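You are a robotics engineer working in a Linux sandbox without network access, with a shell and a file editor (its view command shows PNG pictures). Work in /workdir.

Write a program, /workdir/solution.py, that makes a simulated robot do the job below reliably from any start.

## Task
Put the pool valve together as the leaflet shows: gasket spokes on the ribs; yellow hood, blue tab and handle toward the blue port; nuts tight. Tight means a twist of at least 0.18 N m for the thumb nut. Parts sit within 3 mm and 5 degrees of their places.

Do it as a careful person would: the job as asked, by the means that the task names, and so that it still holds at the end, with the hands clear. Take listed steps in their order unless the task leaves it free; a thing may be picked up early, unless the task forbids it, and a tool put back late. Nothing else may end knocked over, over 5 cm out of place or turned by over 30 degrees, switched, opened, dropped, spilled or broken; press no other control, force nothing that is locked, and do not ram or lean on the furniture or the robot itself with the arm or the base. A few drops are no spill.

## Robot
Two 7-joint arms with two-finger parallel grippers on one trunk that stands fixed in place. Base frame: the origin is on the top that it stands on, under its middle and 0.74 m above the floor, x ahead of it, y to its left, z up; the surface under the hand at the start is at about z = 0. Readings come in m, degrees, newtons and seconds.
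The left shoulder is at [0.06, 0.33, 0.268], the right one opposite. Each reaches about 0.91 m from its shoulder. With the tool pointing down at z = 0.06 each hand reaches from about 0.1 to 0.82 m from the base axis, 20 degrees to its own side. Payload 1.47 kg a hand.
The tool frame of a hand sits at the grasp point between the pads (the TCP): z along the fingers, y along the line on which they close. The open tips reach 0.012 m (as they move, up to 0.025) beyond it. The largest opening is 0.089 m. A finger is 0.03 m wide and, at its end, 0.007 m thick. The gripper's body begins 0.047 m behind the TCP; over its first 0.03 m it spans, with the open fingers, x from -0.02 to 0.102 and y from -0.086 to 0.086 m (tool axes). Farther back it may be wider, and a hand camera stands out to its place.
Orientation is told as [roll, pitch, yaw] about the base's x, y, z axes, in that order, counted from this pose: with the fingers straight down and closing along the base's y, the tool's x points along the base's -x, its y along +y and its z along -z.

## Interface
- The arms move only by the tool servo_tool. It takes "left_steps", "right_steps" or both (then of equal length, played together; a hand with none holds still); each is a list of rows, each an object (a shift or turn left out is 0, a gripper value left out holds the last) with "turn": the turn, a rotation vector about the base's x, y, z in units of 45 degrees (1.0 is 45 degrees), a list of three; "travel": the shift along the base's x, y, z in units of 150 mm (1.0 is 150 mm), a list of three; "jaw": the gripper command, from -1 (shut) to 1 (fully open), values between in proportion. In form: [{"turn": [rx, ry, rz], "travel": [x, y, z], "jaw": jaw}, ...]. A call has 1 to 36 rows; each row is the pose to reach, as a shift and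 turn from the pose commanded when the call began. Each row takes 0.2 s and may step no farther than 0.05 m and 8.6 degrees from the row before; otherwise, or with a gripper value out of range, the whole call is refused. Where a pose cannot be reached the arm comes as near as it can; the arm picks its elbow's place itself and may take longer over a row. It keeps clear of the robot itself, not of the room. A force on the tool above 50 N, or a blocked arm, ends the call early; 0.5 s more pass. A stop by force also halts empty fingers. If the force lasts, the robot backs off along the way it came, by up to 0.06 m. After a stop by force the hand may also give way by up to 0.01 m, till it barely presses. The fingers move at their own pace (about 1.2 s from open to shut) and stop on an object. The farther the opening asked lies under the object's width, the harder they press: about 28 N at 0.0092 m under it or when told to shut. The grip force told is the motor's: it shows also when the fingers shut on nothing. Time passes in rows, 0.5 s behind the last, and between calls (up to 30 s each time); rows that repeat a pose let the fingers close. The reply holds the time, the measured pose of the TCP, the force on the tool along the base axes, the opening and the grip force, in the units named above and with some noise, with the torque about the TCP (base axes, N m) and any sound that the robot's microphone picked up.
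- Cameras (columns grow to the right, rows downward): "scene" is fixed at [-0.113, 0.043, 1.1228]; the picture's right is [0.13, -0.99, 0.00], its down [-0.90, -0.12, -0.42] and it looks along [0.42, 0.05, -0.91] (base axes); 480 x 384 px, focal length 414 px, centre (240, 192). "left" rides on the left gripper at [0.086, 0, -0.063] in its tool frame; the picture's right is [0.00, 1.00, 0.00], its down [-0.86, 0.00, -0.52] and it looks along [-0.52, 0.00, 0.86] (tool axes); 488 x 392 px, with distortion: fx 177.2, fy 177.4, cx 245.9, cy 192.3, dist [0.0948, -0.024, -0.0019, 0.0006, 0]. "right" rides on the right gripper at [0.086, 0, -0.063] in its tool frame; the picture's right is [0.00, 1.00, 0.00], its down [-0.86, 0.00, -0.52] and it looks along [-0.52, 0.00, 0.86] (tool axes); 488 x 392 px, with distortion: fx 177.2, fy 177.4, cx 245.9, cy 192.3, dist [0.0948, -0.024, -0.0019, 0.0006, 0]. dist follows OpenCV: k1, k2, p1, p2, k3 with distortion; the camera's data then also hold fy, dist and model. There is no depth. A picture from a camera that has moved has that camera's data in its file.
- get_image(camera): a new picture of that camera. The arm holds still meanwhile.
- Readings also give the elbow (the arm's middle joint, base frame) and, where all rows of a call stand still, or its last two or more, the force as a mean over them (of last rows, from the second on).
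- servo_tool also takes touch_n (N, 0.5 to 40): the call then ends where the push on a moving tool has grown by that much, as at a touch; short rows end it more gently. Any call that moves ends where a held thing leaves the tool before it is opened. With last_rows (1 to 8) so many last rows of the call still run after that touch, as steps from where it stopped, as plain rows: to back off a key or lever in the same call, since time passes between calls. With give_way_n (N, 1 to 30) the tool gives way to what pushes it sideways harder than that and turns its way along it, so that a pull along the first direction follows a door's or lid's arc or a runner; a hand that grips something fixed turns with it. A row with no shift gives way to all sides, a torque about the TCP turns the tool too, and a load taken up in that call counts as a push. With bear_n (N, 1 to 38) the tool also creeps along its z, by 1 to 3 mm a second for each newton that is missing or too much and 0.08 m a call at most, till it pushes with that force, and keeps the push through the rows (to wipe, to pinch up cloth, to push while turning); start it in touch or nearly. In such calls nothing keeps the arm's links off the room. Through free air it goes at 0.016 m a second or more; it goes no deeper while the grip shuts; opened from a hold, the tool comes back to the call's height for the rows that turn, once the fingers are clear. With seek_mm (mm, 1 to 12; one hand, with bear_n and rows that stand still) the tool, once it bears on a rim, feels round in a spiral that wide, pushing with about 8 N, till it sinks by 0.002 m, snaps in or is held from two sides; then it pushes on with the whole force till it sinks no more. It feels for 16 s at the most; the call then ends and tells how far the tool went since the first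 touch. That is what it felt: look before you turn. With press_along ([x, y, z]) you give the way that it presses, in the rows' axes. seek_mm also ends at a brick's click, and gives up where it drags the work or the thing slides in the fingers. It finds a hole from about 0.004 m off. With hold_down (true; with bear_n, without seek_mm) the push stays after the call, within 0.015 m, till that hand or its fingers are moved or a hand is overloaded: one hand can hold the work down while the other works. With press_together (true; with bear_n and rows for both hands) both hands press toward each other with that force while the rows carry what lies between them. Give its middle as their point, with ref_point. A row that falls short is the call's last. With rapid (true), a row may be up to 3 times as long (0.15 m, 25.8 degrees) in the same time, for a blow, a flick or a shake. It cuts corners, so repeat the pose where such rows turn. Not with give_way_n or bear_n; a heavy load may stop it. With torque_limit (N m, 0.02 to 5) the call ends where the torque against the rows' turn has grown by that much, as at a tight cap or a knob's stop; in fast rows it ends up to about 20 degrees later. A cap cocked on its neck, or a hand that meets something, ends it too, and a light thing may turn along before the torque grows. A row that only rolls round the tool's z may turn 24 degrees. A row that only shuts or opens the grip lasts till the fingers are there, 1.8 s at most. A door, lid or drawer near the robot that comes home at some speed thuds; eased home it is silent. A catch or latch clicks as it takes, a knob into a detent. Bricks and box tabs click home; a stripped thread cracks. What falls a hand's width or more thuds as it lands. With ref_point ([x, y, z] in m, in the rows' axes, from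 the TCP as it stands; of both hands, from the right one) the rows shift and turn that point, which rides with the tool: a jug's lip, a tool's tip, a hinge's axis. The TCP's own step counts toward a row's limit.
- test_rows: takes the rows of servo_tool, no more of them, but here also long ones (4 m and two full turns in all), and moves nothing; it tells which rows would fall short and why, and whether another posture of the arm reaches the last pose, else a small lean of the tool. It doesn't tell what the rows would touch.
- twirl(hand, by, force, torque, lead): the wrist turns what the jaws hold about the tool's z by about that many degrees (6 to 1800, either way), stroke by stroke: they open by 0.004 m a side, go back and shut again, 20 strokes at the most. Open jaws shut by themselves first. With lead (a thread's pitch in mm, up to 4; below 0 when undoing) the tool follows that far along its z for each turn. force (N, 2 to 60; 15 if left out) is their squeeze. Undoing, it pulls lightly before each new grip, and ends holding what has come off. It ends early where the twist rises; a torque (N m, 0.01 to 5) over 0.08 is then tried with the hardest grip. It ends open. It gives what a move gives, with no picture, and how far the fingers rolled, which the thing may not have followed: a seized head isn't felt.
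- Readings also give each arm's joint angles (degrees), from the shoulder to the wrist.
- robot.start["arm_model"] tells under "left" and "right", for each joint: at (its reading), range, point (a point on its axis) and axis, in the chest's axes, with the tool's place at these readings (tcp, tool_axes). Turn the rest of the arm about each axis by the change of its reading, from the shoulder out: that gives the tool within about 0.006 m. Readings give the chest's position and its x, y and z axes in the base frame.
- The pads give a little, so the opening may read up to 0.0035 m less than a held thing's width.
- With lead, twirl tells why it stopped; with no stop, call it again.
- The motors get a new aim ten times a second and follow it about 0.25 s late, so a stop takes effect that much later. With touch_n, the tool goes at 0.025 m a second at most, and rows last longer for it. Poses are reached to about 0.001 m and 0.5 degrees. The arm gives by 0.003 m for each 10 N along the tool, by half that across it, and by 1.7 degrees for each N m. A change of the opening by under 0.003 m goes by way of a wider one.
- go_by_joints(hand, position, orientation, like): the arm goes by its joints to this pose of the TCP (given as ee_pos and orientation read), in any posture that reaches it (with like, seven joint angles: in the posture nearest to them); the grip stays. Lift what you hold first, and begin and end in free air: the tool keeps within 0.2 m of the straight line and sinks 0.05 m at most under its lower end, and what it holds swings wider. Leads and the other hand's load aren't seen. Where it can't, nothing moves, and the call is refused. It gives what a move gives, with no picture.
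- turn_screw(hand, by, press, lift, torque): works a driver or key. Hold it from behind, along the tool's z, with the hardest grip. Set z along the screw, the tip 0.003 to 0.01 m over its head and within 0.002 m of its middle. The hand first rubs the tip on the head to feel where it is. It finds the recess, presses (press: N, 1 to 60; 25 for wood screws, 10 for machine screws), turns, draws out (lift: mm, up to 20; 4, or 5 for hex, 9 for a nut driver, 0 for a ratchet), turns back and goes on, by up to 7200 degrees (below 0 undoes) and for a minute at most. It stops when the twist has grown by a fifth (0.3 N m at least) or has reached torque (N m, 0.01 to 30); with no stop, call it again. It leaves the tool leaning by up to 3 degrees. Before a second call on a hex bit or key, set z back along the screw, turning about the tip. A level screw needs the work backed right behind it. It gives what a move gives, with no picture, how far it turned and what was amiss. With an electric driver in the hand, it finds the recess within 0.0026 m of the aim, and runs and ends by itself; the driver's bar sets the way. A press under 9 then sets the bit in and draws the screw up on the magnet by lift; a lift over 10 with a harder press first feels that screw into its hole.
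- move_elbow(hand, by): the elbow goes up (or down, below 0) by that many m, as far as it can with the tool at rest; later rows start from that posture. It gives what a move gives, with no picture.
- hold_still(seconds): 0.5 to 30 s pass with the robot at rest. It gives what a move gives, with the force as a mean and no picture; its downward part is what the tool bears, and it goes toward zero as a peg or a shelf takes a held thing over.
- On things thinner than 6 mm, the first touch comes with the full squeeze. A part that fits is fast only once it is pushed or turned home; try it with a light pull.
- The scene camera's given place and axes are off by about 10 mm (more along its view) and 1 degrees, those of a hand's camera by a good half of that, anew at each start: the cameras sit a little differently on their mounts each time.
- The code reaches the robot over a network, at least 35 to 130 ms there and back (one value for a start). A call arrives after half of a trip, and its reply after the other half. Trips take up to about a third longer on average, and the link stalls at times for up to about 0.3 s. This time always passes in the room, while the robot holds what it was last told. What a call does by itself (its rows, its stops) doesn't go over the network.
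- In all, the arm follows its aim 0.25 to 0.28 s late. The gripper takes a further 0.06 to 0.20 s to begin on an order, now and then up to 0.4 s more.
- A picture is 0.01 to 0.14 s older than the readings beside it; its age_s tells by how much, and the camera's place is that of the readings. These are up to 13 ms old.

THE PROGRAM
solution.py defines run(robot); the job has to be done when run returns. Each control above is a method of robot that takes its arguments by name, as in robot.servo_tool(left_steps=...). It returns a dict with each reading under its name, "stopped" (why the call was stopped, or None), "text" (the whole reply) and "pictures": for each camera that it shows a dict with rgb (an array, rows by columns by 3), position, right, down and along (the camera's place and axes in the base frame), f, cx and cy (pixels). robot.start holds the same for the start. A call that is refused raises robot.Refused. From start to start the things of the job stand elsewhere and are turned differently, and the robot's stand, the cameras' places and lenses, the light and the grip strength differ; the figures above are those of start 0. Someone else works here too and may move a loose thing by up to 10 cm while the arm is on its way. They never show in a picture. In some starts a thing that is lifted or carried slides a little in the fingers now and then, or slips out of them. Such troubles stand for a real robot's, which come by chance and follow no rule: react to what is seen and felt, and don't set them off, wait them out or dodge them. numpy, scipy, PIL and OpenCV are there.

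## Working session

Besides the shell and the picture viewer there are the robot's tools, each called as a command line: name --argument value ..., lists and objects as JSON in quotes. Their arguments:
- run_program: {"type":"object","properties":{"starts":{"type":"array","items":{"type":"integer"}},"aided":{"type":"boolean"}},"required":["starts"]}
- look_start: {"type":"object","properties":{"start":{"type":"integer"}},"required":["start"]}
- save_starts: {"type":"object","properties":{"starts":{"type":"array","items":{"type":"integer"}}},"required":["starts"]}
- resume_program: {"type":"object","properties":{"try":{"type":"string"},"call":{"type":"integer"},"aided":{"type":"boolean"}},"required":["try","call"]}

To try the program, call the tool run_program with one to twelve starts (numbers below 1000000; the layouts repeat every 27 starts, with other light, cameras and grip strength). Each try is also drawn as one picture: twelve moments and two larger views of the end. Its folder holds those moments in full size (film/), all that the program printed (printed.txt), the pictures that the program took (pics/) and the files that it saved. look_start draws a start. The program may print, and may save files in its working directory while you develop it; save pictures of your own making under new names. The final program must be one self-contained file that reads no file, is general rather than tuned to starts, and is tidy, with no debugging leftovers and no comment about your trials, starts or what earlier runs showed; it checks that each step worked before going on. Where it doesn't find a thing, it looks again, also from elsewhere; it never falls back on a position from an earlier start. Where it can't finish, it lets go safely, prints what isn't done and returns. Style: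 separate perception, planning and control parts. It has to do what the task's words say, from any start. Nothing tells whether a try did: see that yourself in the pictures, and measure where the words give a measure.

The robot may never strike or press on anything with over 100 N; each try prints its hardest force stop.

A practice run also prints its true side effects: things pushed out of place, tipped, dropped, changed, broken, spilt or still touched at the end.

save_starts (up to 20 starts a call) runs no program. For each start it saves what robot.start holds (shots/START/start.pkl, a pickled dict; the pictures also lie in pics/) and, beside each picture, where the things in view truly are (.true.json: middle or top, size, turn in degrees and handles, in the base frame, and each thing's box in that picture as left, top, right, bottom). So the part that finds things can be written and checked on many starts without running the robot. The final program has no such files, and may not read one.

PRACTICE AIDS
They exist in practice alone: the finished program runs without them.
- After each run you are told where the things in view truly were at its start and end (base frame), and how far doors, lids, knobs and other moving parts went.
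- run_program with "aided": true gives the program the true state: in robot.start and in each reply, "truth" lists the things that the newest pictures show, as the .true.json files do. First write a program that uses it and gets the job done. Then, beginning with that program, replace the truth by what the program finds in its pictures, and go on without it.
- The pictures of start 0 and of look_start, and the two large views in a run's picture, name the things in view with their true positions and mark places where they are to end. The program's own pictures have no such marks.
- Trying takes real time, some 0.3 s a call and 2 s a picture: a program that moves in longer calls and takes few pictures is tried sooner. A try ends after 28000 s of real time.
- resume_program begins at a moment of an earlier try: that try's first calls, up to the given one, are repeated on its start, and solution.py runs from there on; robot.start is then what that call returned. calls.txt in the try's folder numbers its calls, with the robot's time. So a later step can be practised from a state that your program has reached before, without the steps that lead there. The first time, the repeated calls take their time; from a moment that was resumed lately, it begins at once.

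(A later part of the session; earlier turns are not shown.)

run_program --starts '[240,241,242,243,244,245,246,247,248,249,250,251]'

```text
start 240: the program ran to its end; ended at 902 s after 466 calls; force stops 0; side effects: none; picture: runs/045_start240/film.png
truly, at the start (base frame, m): spoked gasket middle [0.321, 0.28, 0.016], turned -108.0 degrees; valve rotor middle [0.504, 0.219, 0.052], turned -63.0 degrees; thrust washer middle [0.457, 0.508, 0.003], turned 70.0 degrees; valve spring middle [0.517, 0.349, 0.012], turned 42.0 degrees; valve cover middle [0.217, -0.135, 0.021], turned -177.0 degrees; valve handle middle [0.504, -0.012, 0.03], turned -58.0 degrees; handle pin middle [0.5, -0.27, 0.018], turned -94.0 degrees; thumb nut middle [0.4, -0.362, 0.009], turned 177.0 degrees; thumb nut middle [0.394, -0.174, 0.009], turned 173.0 degrees; thumb nut middle [0.488, -0.343, 0.009], turned -2.0 degrees; thumb nut middle [0.24, -0.282, 0.009], turned -156.0 degrees; handle rest middle [0.479, 0.027, 0.017], turned -58.0 degrees; gasket rest middle [0.334, 0.32, 0.006], turned -105.0 degrees; pin holder middle [0.5, -0.27, 0.009], turned -94.0 degrees; leaflet middle [0.689, 0.141, 0.133], turned -92.0 degrees; rotor rest middle [0.34, 0.46, 0.011], turned -90.0 degrees
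truly, at the end (base frame, m): valve rotor middle [0.341, 0.1, 0.097], turned -90.0 degrees; valve cover middle [0.34, 0.092, 0.106], turned -91.0 degrees; valve handle middle [0.342, 0.054, 0.123], turned -90.0 degrees; handle pin middle [0.336, 0.1, 0.138], turned -90.0 degrees; thumb nut middle [0.287, 0.047, 0.101], turned -132.0 degrees; thumb nut middle [0.393, 0.047, 0.101], turned 168.0 degrees; thumb nut middle [0.393, 0.153, 0.101], turned -77.0 degrees; thumb nut middle [0.287, 0.153, 0.101], turned 141.0 degrees; handle rest middle [0.479, 0.027, 0.017], turned -58.0 degrees; gasket rest middle [0.334, 0.32, 0.006], turned -105.0 degrees; leaflet middle [0.689, 0.141, 0.133], turned -92.0 degrees
Setback: the nut slipped out of the fingers.
The valve is assembled.

start 241: the program ran to its end; ended at 835 s after 419 calls; force stops 0; side effects: none; picture: runs/045_start241/film.png
truly, at the start (base frame, m): spoked gasket middle [0.482, 0.295, 0.004], turned -81.0 degrees; valve rotor middle [0.174, 0.028, 0.052], turned -63.0 degrees; thrust washer middle [0.479, 0.018, 0.003], turned -91.0 degrees; valve spring middle [0.475, 0.08, 0.012], turned 54.0 degrees; valve cover middle [0.315, -0.228, 0.021], turned -105.0 degrees; valve handle middle [0.518, -0.245, 0.03], turned -86.0 degrees; handle pin middle [0.441, -0.441, 0.018], turned -80.0 degrees; thumb nut middle [0.169, -0.447, 0.009], turned 84.0 degrees; thumb nut middle [0.22, -0.524, 0.009], turned -131.0 degrees; thumb nut middle [0.158, -0.373, 0.009], turned -105.0 degrees; thumb nut middle [0.613, -0.464, 0.009], turned -160.0 degrees; leaflet middle [0.661, -0.022, 0.133], turned -92.0 degrees; handle rest middle [0.515, -0.2, 0.017], turned -86.0 degrees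; gasket rest middle [0.34, 0.16, 0.006], turned -90.0 degrees
truly, at the end (base frame, m): valve rotor middle [0.34, -0.05, 0.097], turned -90.0 degrees; valve cover middle [0.34, -0.058, 0.106], turned -90.0 degrees; valve handle middle [0.341, -0.096, 0.123], turned -90.0 degrees; handle pin middle [0.335, -0.05, 0.138], turned -91.0 degrees; thumb nut middle [0.287, 0.003, 0.101], turned 169.0 degrees; thumb nut middle [0.287, -0.103, 0.101], turned -65.0 degrees; thumb nut middle [0.393, -0.103, 0.101], turned -70.0 degrees; thumb nut middle [0.393, 0.003, 0.101], turned -132.0 degrees; gasket rest middle [0.34, 0.16, 0.006], turned -90.0 degrees; handle rest middle [0.515, -0.199, 0.017], turned -86.0 degrees; leaflet middle [0.661, -0.022, 0.133], turned -92.0 degrees
The valve is assembled.

start 242: the program ran to its end; ended at 1001 s after 528 calls; force stops 0; side effects: none; picture: runs/045_start242/film.png
truly, at the start (base frame, m): spoked gasket middle [0.295, 0.3, 0.016], turned 11.0 degrees; valve rotor middle [0.194, 0.54, 0.052], turned -91.0 degrees; thrust washer middle [0.459, 0.316, 0.003], turned 56.0 degrees; valve spring middle [0.329, 0.481, 0.012], turned 8.0 degrees; valve cover middle [0.312, -0.09, 0.021], turned -176.0 degrees; valve handle middle [0.475, 0.191, 0.013], turned 162.0 degrees; handle pin middle [0.346, -0.333, 0.018], turned -64.0 degrees; thumb nut middle [0.517, -0.166, 0.009], turned -47.0 degrees; thumb nut middle [0.253, -0.342, 0.009], turned 153.0 degrees; thumb nut middle [0.369, -0.231, 0.009], turned -162.0 degrees; thumb nut middle [0.593, -0.17, 0.009], turned 58.0 degrees; handle rest middle [0.48, -0.074, 0.017], turned -90.0 degrees; pin holder middle [0.346, -0.333, 0.009],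 turned -64.0 degrees; leaflet middle [0.679, 0.1, 0.133], turned -90.0 degrees; gasket rest middle [0.34, 0.31, 0.006], turned -90.0 degrees
truly, at the end (base frame, m): valve rotor middle [0.34, 0.1, 0.097], turned -90.0 degrees; valve cover middle [0.339, 0.092, 0.106], turned -90.0 degrees; valve handle middle [0.341, 0.054, 0.123], turned -90.0 degrees; handle pin middle [0.335, 0.1, 0.138], turned -87.0 degrees; thumb nut middle [0.393, 0.047, 0.101], turned -41.0 degrees; thumb nut middle [0.287, 0.047, 0.101], turned 39.0 degrees; thumb nut middle [0.287, 0.153, 0.101], turned -179.0 degrees; thumb nut middle [0.393, 0.153, 0.101], turned 63.0 degrees; gasket rest middle [0.34, 0.31, 0.006], turned -90.0 degrees; handle rest middle [0.48, -0.074, 0.017], turned -90.0 degrees; leaflet middle [0.679, 0.1, 0.133], turned -90.0 degrees
Setback: the nut did not go in.
The valve is assembled.

start 243: the program ran to its end; ended at 794 s after 410 calls; force stops 0; side effects: none; picture: runs/045_start243/film.png
truly, at the start (base frame, m): spoked gasket middle [0.263, 0.294, 0.016], turned -37.0 degrees; valve rotor middle [0.213, 0.503, 0.052], turned 79.0 degrees; thrust washer middle [0.22, 0.024, 0.003], turned 65.0 degrees; valve spring middle [0.468, 0.414, 0.012], turned 89.0 degrees; valve cover middle [0.236, -0.152, 0.021], turned 110.0 degrees; valve handle middle [0.47, 0.216, 0.013], turned -53.0 degrees; handle pin middle [0.429, -0.166, 0.018], turned -118.0 degrees; thumb nut middle [0.409, -0.441, 0.009], turned -94.0 degrees; thumb nut middle [0.525, -0.242, 0.009], turned 28.0 degrees; thumb nut middle [0.442, -0.358, 0.009], turned 146.0 degrees; thumb nut middle [0.291, -0.344, 0.009], turned -170.0 degrees; pin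 holder middle [0.429, -0.166, 0.009], turned -118.0 degrees; handle rest middle [0.48, -0.074, 0.017], turned -90.0 degrees
truly, at the end (base frame, m): valve rotor middle [0.34, 0.1, 0.097], turned -90.0 degrees; valve cover middle [0.341, 0.092, 0.106], turned -90.0 degrees; valve handle middle [0.47, 0.216, 0.013], turned -53.0 degrees; handle pin middle [0.429, -0.166, 0.018], turned -118.0 degrees; thumb nut middle [0.409, -0.441, 0.009], turned -94.0 degrees; thumb nut middle [0.393, 0.047, 0.101], turned 59.0 degrees; thumb nut middle [0.687, -0.408, 0.012], turned 155.0 degrees; thumb nut middle [0.287, 0.153, 0.101], turned -130.0 degrees; handle rest middle [0.48, -0.074, 0.017], turned -90.0 degrees; gasket rest middle [0.304, 0.317, 0.006], turned -112.0 degrees; leaflet middle [0.676, 0.046, 0.133], turned -86.0 degrees; pin holder middle [0.429, -0.166, 0.009], turned -118.0 degrees
Setback: the nut slipped out of the fingers.
Setback: the nut slipped out of the fingers.
Stopped: the nut is nowhere to be seen. Not fitted: nut, nut, handle, pin.

start 244: the program ran to its end; ended at 943 s after 495 calls; force stops 0; side effects: none; picture: runs/045_start244/film.png
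truly, at the start (base frame, m): spoked gasket middle [0.478, 0.114, 0.004], turned -43.0 degrees; valve rotor middle [0.369, 0.273, 0.055], turned 73.0 degrees; thrust washer middle [0.324, 0.485, 0.003], turned -4.0 degrees; valve spring middle [0.562, 0.316, 0.012], turned 75.0 degrees; valve cover middle [0.195, -0.125, 0.021], turned -102.0 degrees; valve handle middle [0.467, -0.255, 0.013], turned -10.0 degrees; handle pin middle [0.467, -0.371, 0.018], turned -69.0 degrees; thumb nut middle [0.334, -0.488, 0.009], turned -87.0 degrees; thumb nut middle [0.335, -0.37, 0.009], turned -143.0 degrees; thumb nut middle [0.565, -0.349, 0.009], turned 38.0 degrees; thumb nut middle [0.272, -0.348, 0.009], turned 37.0 degrees; handle rest middle [0.48, -0.174, 0.017], turned -90.0 degrees; gasket rest middle [0.34, 0.21, 0.006], turned -90.0 degrees; pin holder middle [0.467, -0.371, 0.009], turned -69.0 degrees; leaflet middle [0.686, -0.05, 0.133], turned -90.0 degrees; rotor rest middle [0.34, 0.36, 0.011], turned -90.0 degrees
truly, at the end (base frame, m): valve rotor middle [0.341, 0.0, 0.097], turned -90.0 degrees; valve cover middle [0.341, -0.008, 0.106], turned -90.0 degrees; valve handle middle [0.341, -0.046, 0.123], turned -90.0 degrees; handle pin middle [0.336, 0.0, 0.138], turned -91.0 degrees; thumb nut middle [0.287, -0.053, 0.101], turned -49.0 degrees; thumb nut middle [0.287, 0.053, 0.101], turned -77.0 degrees; thumb nut middle [0.393, 0.053, 0.101], turned 77.0 degrees; thumb nut middle [0.393, -0.053, 0.101], turned -90.0 degrees; gasket rest middle [0.34, 0.21, 0.006], turned -90.0 degrees; handle rest middle [0.48, -0.174, 0.017], turned -90.0 degrees; leaflet middle [0.686, -0.05, 0.133], turned -90.0 degrees
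Setback: the fingers missed the nut.
The valve is assembled.

start 245: the program ran to its end; ended at 962 s after 505 calls; force stops 0; side effects: none; picture: runs/045_start245/film.png
truly, at the start (base frame, m): spoked gasket middle [0.177, 0.148, 0.004], turned -147.0 degrees; valve rotor middle [0.233, 0.416, 0.052], turned -131.0 degrees; thrust washer middle [0.52, 0.24, 0.003], turned 132.0 degrees; valve spring middle [0.422, 0.104, 0.012], turned 114.0 degrees; valve cover middle [0.16, -0.135, 0.021], turned -84.0 degrees; valve handle middle [0.414, -0.081, 0.03], turned -113.0 degrees; handle pin middle [0.319, -0.271, 0.018], turned -59.0 degrees; thumb nut middle [0.275, -0.404, 0.009], turned -88.0 degrees; thumb nut middle [0.397, -0.428, 0.009], turned 121.0 degrees; thumb nut middle [0.201, -0.463, 0.009], turned 141.0 degrees; thumb nut middle [0.159, -0.529, 0.009], turned -114.0 degrees; leaflet middle [0.613, -0.044, 0.133], turned -89.0 degrees; handle rest middle [0.432, -0.039, 0.017], turned -113.0 degrees; gasket rest middle [0.29, 0.21, 0.006], turned -90.0 degrees
truly, at the end (base frame, m): valve rotor middle [0.291, 0.0, 0.097], turned -90.0 degrees; valve cover middle [0.29, -0.008, 0.106], turned -90.0 degrees; valve handle middle [0.292, -0.046, 0.123], turned -90.0 degrees; handle pin middle [0.286, 0.0, 0.138], turned -91.0 degrees; thumb nut middle [0.343, -0.053, 0.101], turned -48.0 degrees; thumb nut middle [0.237, 0.053, 0.101], turned -168.0 degrees; thumb nut middle [0.343, 0.053, 0.101], turned -151.0 degrees; thumb nut middle [0.237, -0.053, 0.101], turned -16.0 degrees; handle rest middle [0.432, -0.039, 0.017], turned -113.0 degrees; gasket rest middle [0.29, 0.21, 0.006], turned -90.0 degrees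; leaflet middle [0.613, -0.044, 0.133], turned -89.0 degrees; pin holder middle [0.319, -0.272, 0.009], turned -60.0 degrees; rotor rest middle [0.291, 0.334, 0.011], turned -69.0 degrees
The valve is assembled.

start 246: the program ran to its end; ended at 916 s after 483 calls; force stops 0; side effects: none; picture: runs/045_start246/film.png
truly, at the start (base frame, m): spoked gasket middle [0.462, 0.06, 0.004], turned -4.0 degrees; valve rotor middle [0.182, 0.127, 0.052], turned -38.0 degrees; thrust washer middle [0.518, 0.259, 0.003], turned 148.0 degrees; valve spring middle [0.218, -0.021, 0.012], turned 17.0 degrees; valve cover middle [0.305, -0.311, 0.021], turned -108.0 degrees; valve handle middle [0.484, -0.197, 0.03], turned -104.0 degrees; handle pin middle [0.543, -0.468, 0.018], turned -70.0 degrees; thumb nut middle [0.375, -0.584, 0.009], turned 127.0 degrees; thumb nut middle [0.356, -0.476, 0.009], turned -144.0 degrees; thumb nut middle [0.554, -0.57, 0.009], turned -164.0 degrees; thumb nut middle [0.601, -0.323, 0.009], turned -106.0 degrees; handle rest middle [0.495, -0.152, 0.017], turned -104.0 degrees; gasket rest middle [0.34, 0.11, 0.006], turned -90.0 degrees; leaflet middle [0.661, -0.061, 0.133], turned -96.0 degrees; rotor rest middle [0.231, 0.229, 0.011], turned -79.0 degrees; pin holder middle [0.543, -0.468, 0.009], turned -70.0 degrees
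truly, at the end (base frame, m): valve rotor middle [0.34, -0.1, 0.097], turned -91.0 degrees; valve cover middle [0.34, -0.107, 0.106], turned -90.0 degrees; valve handle middle [0.341, -0.146, 0.123], turned -91.0 degrees; handle pin middle [0.335, -0.1, 0.138], turned -91.0 degrees; thumb nut middle [0.393, -0.047, 0.101], turned 169.0 degrees; thumb nut middle [0.287, -0.047, 0.101], turned -91.0 degrees; thumb nut middle [0.287, -0.153, 0.101], turned -131.0 degrees; thumb nut middle [0.393, -0.153, 0.101], turned -25.0 degrees; handle rest middle [0.495, -0.152, 0.017], turned -104.0 degrees; gasket rest middle [0.34, 0.11, 0.006], turned -90.0 degrees; leaflet middle [0.661, -0.061, 0.133], turned -96.0 degrees; rotor rest middle [0.231, 0.229, 0.011], turned -79.0 degrees
Setback: the fingers missed the washer.
Setback: the nut did not go in.
The valve is assembled.

start 247: the program ran to its end; ended at 965 s after 487 calls; force stops 0; side effects: none; picture: runs/045_start247/film.png
truly, at the start (base frame, m): spoked gasket middle [0.524, 0.625, 0.004], turned -18.0 degrees; valve rotor middle [0.392, 0.405, 0.053], turned 172.0 degrees; thrust washer middle [0.399, 0.53, 0.003], turned -70.0 degrees; valve spring middle [0.091, 0.43, 0.012], turned -18.0 degrees; valve cover middle [0.185, -0.007, 0.021], turned -63.0 degrees; valve handle middle [0.472, 0.216, 0.013], turned 108.0 degrees; handle pin middle [0.37, -0.038, 0.018], turned -120.0 degrees; thumb nut middle [0.29, -0.267, 0.009], turned -41.0 degrees; thumb nut middle [0.32, -0.188, 0.009], turned 40.0 degrees; thumb nut middle [0.248, -0.168, 0.009], turned 127.0 degrees; handle rest middle [0.43, 0.076, 0.017], turned -90.0 degrees; pin holder middle [0.37, -0.038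, 0.009], turned -120.0 degrees; leaflet middle [0.606, 0.254, 0.133], turned -84.0 degrees; gasket rest middle [0.29, 0.46, 0.006], turned -90.0 degrees; rotor rest middle [0.29, 0.61, 0.011], turned -90.0 degrees
truly, at the end (base frame, m): valve rotor middle [0.291, 0.251, 0.097], turned -90.0 degrees; valve cover middle [0.29, 0.242, 0.106], turned -90.0 degrees; valve handle middle [0.291, 0.205, 0.123], turned -90.0 degrees; handle pin middle [0.286, 0.251, 0.138], turned -89.0 degrees; thumb nut middle [0.237, 0.197, 0.101], turned -43.0 degrees; thumb nut middle [0.343, 0.303, 0.101], turned 26.0 degrees; thumb nut middle [0.237, 0.303, 0.101], turned 68.0 degrees; thumb nut middle [0.343, 0.197, 0.101], turned 151.0 degrees; gasket rest middle [0.29, 0.46, 0.006], turned -90.0 degrees; handle rest middle [0.43, 0.076, 0.017], turned -90.0 degrees; leaflet middle [0.606, 0.254, 0.133], turned -84.0 degrees; pin holder middle [0.37, -0.039, 0.009], turned -120.0 degrees
Setback: the handle did not go in.
The valve is assembled.

start 248: the program ran to its end; ended at 996 s after 476 calls; force stops 0; side effects: none; picture: runs/045_start248/film.png
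truly, at the start (base frame, m): spoked gasket middle [0.388, 0.387, 0.007], turned -84.0 degrees; valve rotor middle [0.154, 0.617, 0.054], turned 177.0 degrees; thrust washer middle [0.332, 0.399, 0.003], turned 76.0 degrees; valve spring middle [0.429, 0.548, 0.012], turned 90.0 degrees; valve cover middle [0.22, -0.018, 0.021], turned -85.0 degrees; valve handle middle [0.387, 0.128, 0.013], turned 141.0 degrees; handle pin middle [0.452, -0.113, 0.018], turned -104.0 degrees; thumb nut middle [0.074, -0.229, 0.009], turned -8.0 degrees; thumb nut middle [0.223, -0.338, 0.009], turned 129.0 degrees; thumb nut middle [0.461, -0.176, 0.009], turned 97.0 degrees; thumb nut middle [0.06, -0.131, 0.009], turned -70.0 degrees; leaflet middle [0.578, 0.191, 0.133], turned -91.0 degrees; pin holder middle [0.452, -0.113, 0.009], turned -104.0 degrees; handle rest middle [0.38, 0.026, 0.017], turned -90.0 degrees; gasket rest middle [0.24, 0.41, 0.006], turned -90.0 degrees
truly, at the end (base frame, m): valve rotor middle [0.24, 0.2, 0.097], turned -91.0 degrees; valve cover middle [0.239, 0.192, 0.106], turned -90.0 degrees; valve handle middle [0.24, 0.154, 0.123], turned -91.0 degrees; handle pin middle [0.235, 0.2, 0.138], turned -90.0 degrees; thumb nut middle [0.293, 0.253, 0.101], turned -135.0 degrees; thumb nut middle [0.187, 0.147, 0.101], turned 119.0 degrees; thumb nut middle [0.293, 0.147, 0.101], turned 104.0 degrees; thumb nut middle [0.187, 0.253, 0.101], turned -134.0 degrees; gasket rest middle [0.24, 0.41, 0.006], turned -90.0 degrees; handle rest middle [0.38, 0.026, 0.017], turned -90.0 degrees; leaflet middle [0.578, 0.191, 0.133], turned -91.0 degrees
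The valve is assembled.

start 249: the program ran to its end; ended at 965 s after 505 calls; force stops 0; side effects: none; picture: runs/045_start249/film.png
truly, at the start (base frame, m): spoked gasket middle [0.316, 0.308, 0.015], turned 35.0 degrees; valve rotor middle [0.531, 0.458, 0.052], turned -117.0 degrees; thrust washer middle [0.503, 0.318, 0.003], turned -159.0 degrees; valve spring middle [0.284, 0.555, 0.012], turned -94.0 degrees; valve cover middle [0.23, -0.099, 0.021], turned 78.0 degrees; valve handle middle [0.484, 0.099, 0.013], turned 96.0 degrees; handle pin middle [0.42, -0.188, 0.018], turned -109.0 degrees; thumb nut middle [0.517, -0.222, 0.009], turned 18.0 degrees; thumb nut middle [0.327, -0.306, 0.009], turned -105.0 degrees; thumb nut middle [0.26, -0.259, 0.009], turned 128.0 degrees; thumb nut middle [0.227, -0.379, 0.009], turned -140.0 degrees; leaflet middle [0.667, 0.164, 0.133], turned -82.0 degrees; handle rest middle [0.48, -0.074, 0.017], turned -90.0 degrees; gasket rest middle [0.289, 0.341, 0.006], turned -86.0 degrees; pin holder middle [0.42, -0.188, 0.009], turned -109.0 degrees; rotor rest middle [0.34, 0.46, 0.011], turned -90.0 degrees
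truly, at the end (base frame, m): valve rotor middle [0.34, 0.1, 0.097], turned -91.0 degrees; valve cover middle [0.34, 0.091, 0.106], turned -90.0 degrees; valve handle middle [0.341, 0.054, 0.123], turned -91.0 degrees; handle pin middle [0.335, 0.1, 0.139], turned -90.0 degrees; thumb nut middle [0.393, 0.047, 0.101], turned 41.0 degrees; thumb nut middle [0.393, 0.153, 0.101], turned -82.0 degrees; thumb nut middle [0.287, 0.153, 0.101], turned 58.0 degrees; thumb nut middle [0.287, 0.047, 0.101], turned -89.0 degrees; handle rest middle [0.48, -0.074, 0.017], turned -90.0 degrees; leaflet middle [0.667, 0.164, 0.133], turned -82.0 degrees; pin holder middle [0.422, -0.187, 0.009], turned -108.0 degrees
Setback: the fingers missed the cover.
The valve is assembled.

start 250: the program ran to its end; ended at 992 s after 507 calls; force stops 0; side effects: none; picture: runs/045_start250/film.png
truly, at the start (base frame, m): spoked gasket middle [0.433, 0.044, 0.011], turned -76.0 degrees; valve rotor middle [0.514, 0.31, 0.052], turned -52.0 degrees; thrust washer middle [0.099, 0.073, 0.003], turned 120.0 degrees; valve spring middle [0.463, -0.069, 0.012], turned -39.0 degrees; valve cover middle [0.275, -0.343, 0.021], turned 92.0 degrees; valve handle middle [0.193, 0.011, 0.013], turned -98.0 degrees; handle pin middle [0.466, -0.514, 0.018], turned -111.0 degrees; thumb nut middle [0.36, -0.478, 0.009], turned 23.0 degrees; thumb nut middle [0.172, -0.514, 0.009], turned 123.0 degrees; thumb nut middle [0.415, -0.61, 0.009], turned 57.0 degrees; thumb nut middle [0.576, -0.355, 0.009], turned -152.0 degrees; pin holder middle [0.466, -0.514, 0.009], turned -111.0 degrees; gasket rest middle [0.34, 0.11, 0.006], turned -90.0 degrees; handle rest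 middle [0.48, -0.274, 0.017], turned -90.0 degrees
truly, at the end (base frame, m): valve rotor middle [0.341, -0.1, 0.097], turned -90.0 degrees; valve cover middle [0.34, -0.108, 0.106], turned -90.0 degrees; valve handle middle [0.342, -0.145, 0.123], turned -90.0 degrees; handle pin middle [0.336, -0.099, 0.138], turned -90.0 degrees; thumb nut middle [0.287, -0.047, 0.101], turned 81.0 degrees; thumb nut middle [0.393, -0.047, 0.101], turned -157.0 degrees; thumb nut middle [0.287, -0.153, 0.101], turned 110.0 degrees; thumb nut middle [0.393, -0.153, 0.101], turned -153.0 degrees; gasket rest middle [0.34, 0.111, 0.006], turned -90.0 degrees; handle rest middle [0.48, -0.274, 0.017], turned -90.0 degrees; leaflet middle [0.686, -0.101, 0.133], turned -90.0 degrees
Setback: the left arm did not get to its pose.
Setback: the left arm did not get to its pose.
Setback: the left arm did not get to its pose.
Setback: the left arm did not get to its pose.
Setback: the left arm did not get to its pose.
The valve is assembled.

start 251: the program ran to its end; ended at 1076 s after 578 calls; force stops 0; side effects: none; picture: runs/045_start251/film.png
truly, at the start (base frame, m): spoked gasket middle [0.346, 0.283, 0.016], turned 45.0 degrees; valve rotor middle [0.517, 0.468, 0.052], turned 72.0 degrees; thrust washer middle [0.236, 0.308, 0.003], turned 169.0 degrees; valve spring middle [0.475, 0.109, 0.012], turned -61.0 degrees; valve cover middle [0.337, -0.121, 0.021], turned 89.0 degrees; valve handle middle [0.52, -0.153, 0.013], turned 174.0 degrees; handle pin middle [0.485, -0.252, 0.018], turned -69.0 degrees; thumb nut middle [0.183, 0.131, 0.009], turned -76.0 degrees; thumb nut middle [0.562, -0.262, 0.009], turned -112.0 degrees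; thumb nut middle [0.46, 0.03, 0.009], turned -96.0 degrees; thumb nut middle [0.142, -0.158, 0.009], turned 7.0 degrees; pin holder middle [0.485, -0.252, 0.009], turned -69.0 degrees; handle rest middle [0.48, -0.074, 0.017], turned -90.0 degrees; gasket rest middle [0.385, 0.296, 0.006], turned -72.0 degrees; leaflet middle [0.681, 0.11, 0.133], turned -91.0 degrees
truly, at the end (base frame, m): valve rotor middle [0.341, 0.1, 0.097], turned -91.0 degrees; valve cover middle [0.34, 0.091, 0.106], turned -90.0 degrees; valve handle middle [0.341, 0.055, 0.123], turned -91.0 degrees; handle pin middle [0.336, 0.1, 0.138], turned -91.0 degrees; thumb nut middle [0.287, 0.153, 0.101], turned -109.0 degrees; thumb nut middle [0.287, 0.047, 0.101], turned -87.0 degrees; thumb nut middle [0.393, 0.047, 0.101], turned -118.0 degrees; thumb nut middle [0.393, 0.153, 0.101], turned -90.0 degrees; gasket rest middle [0.384, 0.297, 0.006], turned -72.0 degrees; handle rest middle [0.48, -0.074, 0.017], turned -90.0 degrees; leaflet middle [0.681, 0.11, 0.133], turned -91.0 degrees
Setback: the fingers missed the washer.
Setback: the handle did not go in.
Setback: the pin did not go in.
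The valve is assembled.
```

```bash
cd /workdir; cp cand_v3.py final_v3.py; ls runs/045_start243 runs/045_start243/film; ls runs/045_start243/pics | wc -l; grep -n "slip\|left the tool\|thud\|sound" runs/045_start243/calls.txt | cut -c1-250; sed -n 1,5p runs/045_start243/calls.txt | cut -c1-300
```

```text
runs/045_start243:
calls.txt
film
film.png
pics
printed.txt
solution.py

runs/045_start243/film:
00_0s.png
01_24s.png
02_63s.png
03_115s.png
04_148s.png
05_185s.png
06_258s.png
07_331s.png
08_410s.png
09_512s.png
10_709s.png
11_794s.png
156
1 4.6 s servo_tool
2 5.7 s hold_still
3 5.8 s get_image
4 8.1 s servo_tool
5 9.2 s hold_still
```

View /workdir/runs/045_start243/film.png

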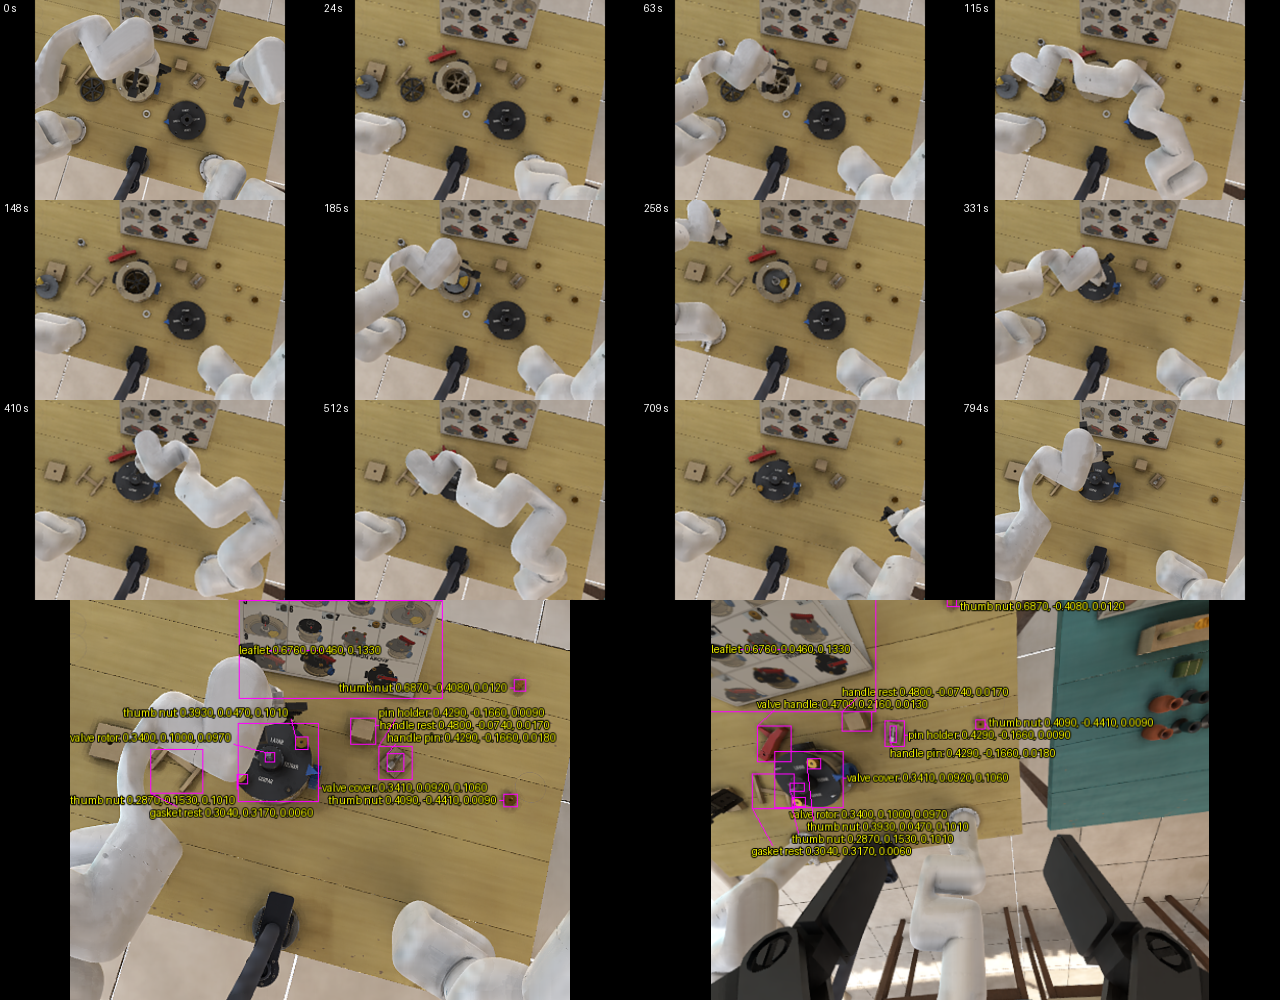

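```bash
cd /workdir; ls runs/045_start243/pics | tail -70 | tr '\n' ' '; echo; f=$(ls runs/045_start243/pics/*.json | tail -1); cat $f; echo; sed -n '/^WORK_AREA/p;/^class Table/,/^class /p' src/*.py | head -150; grep -n "def sightings" -A32 src/e_scene.py; grep -n "def trust" -A22 src/e_scene.py
```

```text
244_right.json 244_right.png 254_right.json 254_right.png 291_right.json 291_right.png 294_right.json 294_right.png 298_right.json 298_right.png 301_right.json 301_right.png 312_right.json 312_right.png 355_right.json 355_right.png 359_right.json 359_right.png 362_right.json 362_right.png 373_right.json 373_right.png 377_left.json 377_left.png 380_left.json 380_left.png 384_right.json 384_right.png 387_right.json 387_right.png 391_right.json 391_right.png 394_right.json 394_right.png 398_left.json 398_left.png 401_left.json 401_left.png 405_right.json 405_right.png 408_right.json 408_right.png 412_right.json 412_right.png 415_right.json 415_right.png 419_left.json 419_left.png 422_left.json 422_left.png 425_left.json 425_left.png 428_left.json 428_left.png 431_left.json 431_left.png 435_left.json 435_left.png 438_left.json 438_left.png 441_left.json 441_left.png 444_left.json 444_left.png 449_left.json 449_left.png 453_left.json 453_left.png 456_left.json 456_left.png 
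{"position": [0.4371, 0.1345, 0.3015], "right": [0.3665, -0.9304, 0.0005], "down": [-0.8683, -0.3419, 0.3595], "along": [-0.3344, -0.1322, -0.9332], "f": 177.2, "cx": 245.9, "cy": 192.3, "fy": 177.4, "dist": [0.0948, -0.024, -0.0019, 0.0006, 0], "model": "radial", "age_s": 0.021}
WORK_AREA = np.array([(0.0, -0.84), (0.74, 0.84)])
class Table:
    """The outline of the table top, the wooden rests that stand on it, and where it is bare."""

    def __init__(self, views, screens):
        shown, grid = table_map(views, "table", WORK_AREA, 0.0, screens)
        patches = cv2.connectedComponents(cv2.erode((shown > 0.6).astype(np.uint8), np.ones((3, 3))))[1]
        sizes = np.bincount(patches.ravel())
        top = grid[(patches > 0) & (sizes[patches] > 500)][:, :2]
        self.sides, self.span = ConvexHull(top).equations, (top[:, 1].min(), top[:, 1].max())
        wood = wood_map(views, screens, 0.012, 0.45)
        self.rest_distances = distance_map(wood)
        self.clutter_distances = distance_map(wood | (cv2.medianBlur(shown.astype(np.float32), 5) < 0.6))

    def redraw_rests(self, views, screens, place):
        """Maps the rests round a place anew from near views, at the height at which these agree best."""
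        near = np.linalg.norm((table_grid(WORK_AREA, MAP_STEP) - place)[..., :2], axis=2) < 0.06
        wood = max((wood_map(views, screens, height, 0.65) & near for height in (0.012, 0.021, RESTS_TOP)), key=np.sum)
        self.rest_distances = distance_map(np.where(near, wood, self.rest_distances == 0))

    def inside(self, points):
        """How far within the table's edge the points lie."""
        return -(points[..., :2] @ self.sides[:, :2].T + self.sides[:, 2]).max(-1)

    def from_rests(self, points):
        return sample(self.rest_distances, (points[..., 1::-1] - WORK_AREA[0, ::-1]) / MAP_STEP)

    def from_clutter(self, points):
        return sample(self.clutter_distances, (points[..., 1::-1] - WORK_AREA[0, ::-1]) / MAP_STEP)


class Finder:
115:    def sightings(self, views, kind, place):
116-        """(rating, pose) of things of a kind round a place: on the table, up on the valve, or fallen against something."""
117-        found = self.finder(views).search(kind, square(place, 0.2)) if views else []
118-        if views and self.over_valve(place, 0.04) and place[2] > RESTS_TOP:
119-            box = square(self.one("body").pose.p, 0.1)
120-            found += [(rating * ramp(rating, 0.3, 0.65), pose) for floor in VALVE_FLOORS
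121-                      for rating, pose in self.finder(views).search(kind, box, 1, floor) if self.over_valve(pose(kind.shape.middle))]
122-        if views and kind.name in LARGE_PARTS and all(rating < kind.sure for rating, _ in found):
123-            others = [(thing.kind.shape, thing.pose) for thing in self.loose() + self.all("leaflet") if not thing.kind.shape.small]
124-            rating, pose = self.finder(views).fallen(kind, square(place, 0.24), others)
125-            found.append((rating * ramp(rating, 0.45, 0.65), pose))
126-        return [(rating * self.trust(kind, pose), pose) for rating, pose in found]
127-
128-    def sight_among(self, views, thing, poses):
129-        """The rating and the pose of a thing, if it lies near the one of these poses that covers its colour best."""
130-        finder = self.finder(views, thing)
131-        pose = max(poses, key=lambda pose: finder.agreement(thing.kind, pose)[0])
132-        return finder.sight(thing.kind, pose, stiffness((1, 1, 4, 3, 3, 3), pose.R), THOROUGH)
133-
134-    def track(self, thing, *views):
135-        """Finds a thing, and what it lies on, anew with further near views; gives the rating.
136-
137-        If the newest view alone shows it better elsewhere, it was moved after the others were taken.
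138-        """
139-        kind, eye = thing.kind, views[-1].eye.p
140-        thing.views = thing.views[-2:] + list(views)
141-        for bearer in [other for other in self.loose() if thing in self.riders(other)]:
142-            self.track(bearer, *views)
143-            bearer.views = []
144-        rating, pose = self.finder(thing.views, thing).follow(kind, thing.pose)
145-        for fresh in (list(views), [views[-1]]):
146-            if rating < kind.sure + 0.1 and len(fresh) < len(thing.views):
147-                newer, moved = self.finder(fresh, thing).follow(kind, thing.pose)
107:    def trust(self, kind, pose):
108-        """Less than 1 where such a thing was supposed before and then not found, and 0 where one is fitted or cannot be."""
109-        middle = pose(kind.shape.middle)
110-        fitted = any(thing.placed and np.linalg.norm(middle - thing.middle) < 0.025 for thing in self.all(kind.name))
111-        if fitted or any(np.linalg.norm((middle - at.p)[:2]) < 0.09 for _, at in self.fixtures):
112-            return 0.0
113-        return 0.8 ** sum(wrong is kind and np.linalg.norm(middle - at) < 0.015 for wrong, at in self.mistakes)
114-
115-    def sightings(self, views, kind, place):
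116-        """(rating, pose) of things of a kind round a place: on the table, up on the valve, or fallen against something."""
117-        found = self.finder(views).search(kind, square(place, 0.2)) if views else []
118-        if views and self.over_valve(place, 0.04) and place[2] > RESTS_TOP:
119-            box = square(self.one("body").pose.p, 0.1)
120-            found += [(rating * ramp(rating, 0.3, 0.65), pose) for floor in VALVE_FLOORS
121-                      for rating, pose in self.finder(views).search(kind, box, 1, floor) if self.over_valve(pose(kind.shape.middle))]
122-        if views and kind.name in LARGE_PARTS and all(rating < kind.sure for rating, _ in found):
123-            others = [(thing.kind.shape, thing.pose) for thing in self.loose() + self.all("leaflet") if not thing.kind.shape.small]
124-            rating, pose = self.finder(views).fallen(kind, square(place, 0.24), others)
125-            found.append((rating * ramp(rating, 0.45, 0.65), pose))
126-        return [(rating * self.trust(kind, pose), pose) for rating, pose in found]
127-
128-    def sight_among(self, views, thing, poses):
129-        """The rating and the pose of a thing, if it lies near the one of these poses that covers its colour best."""
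```

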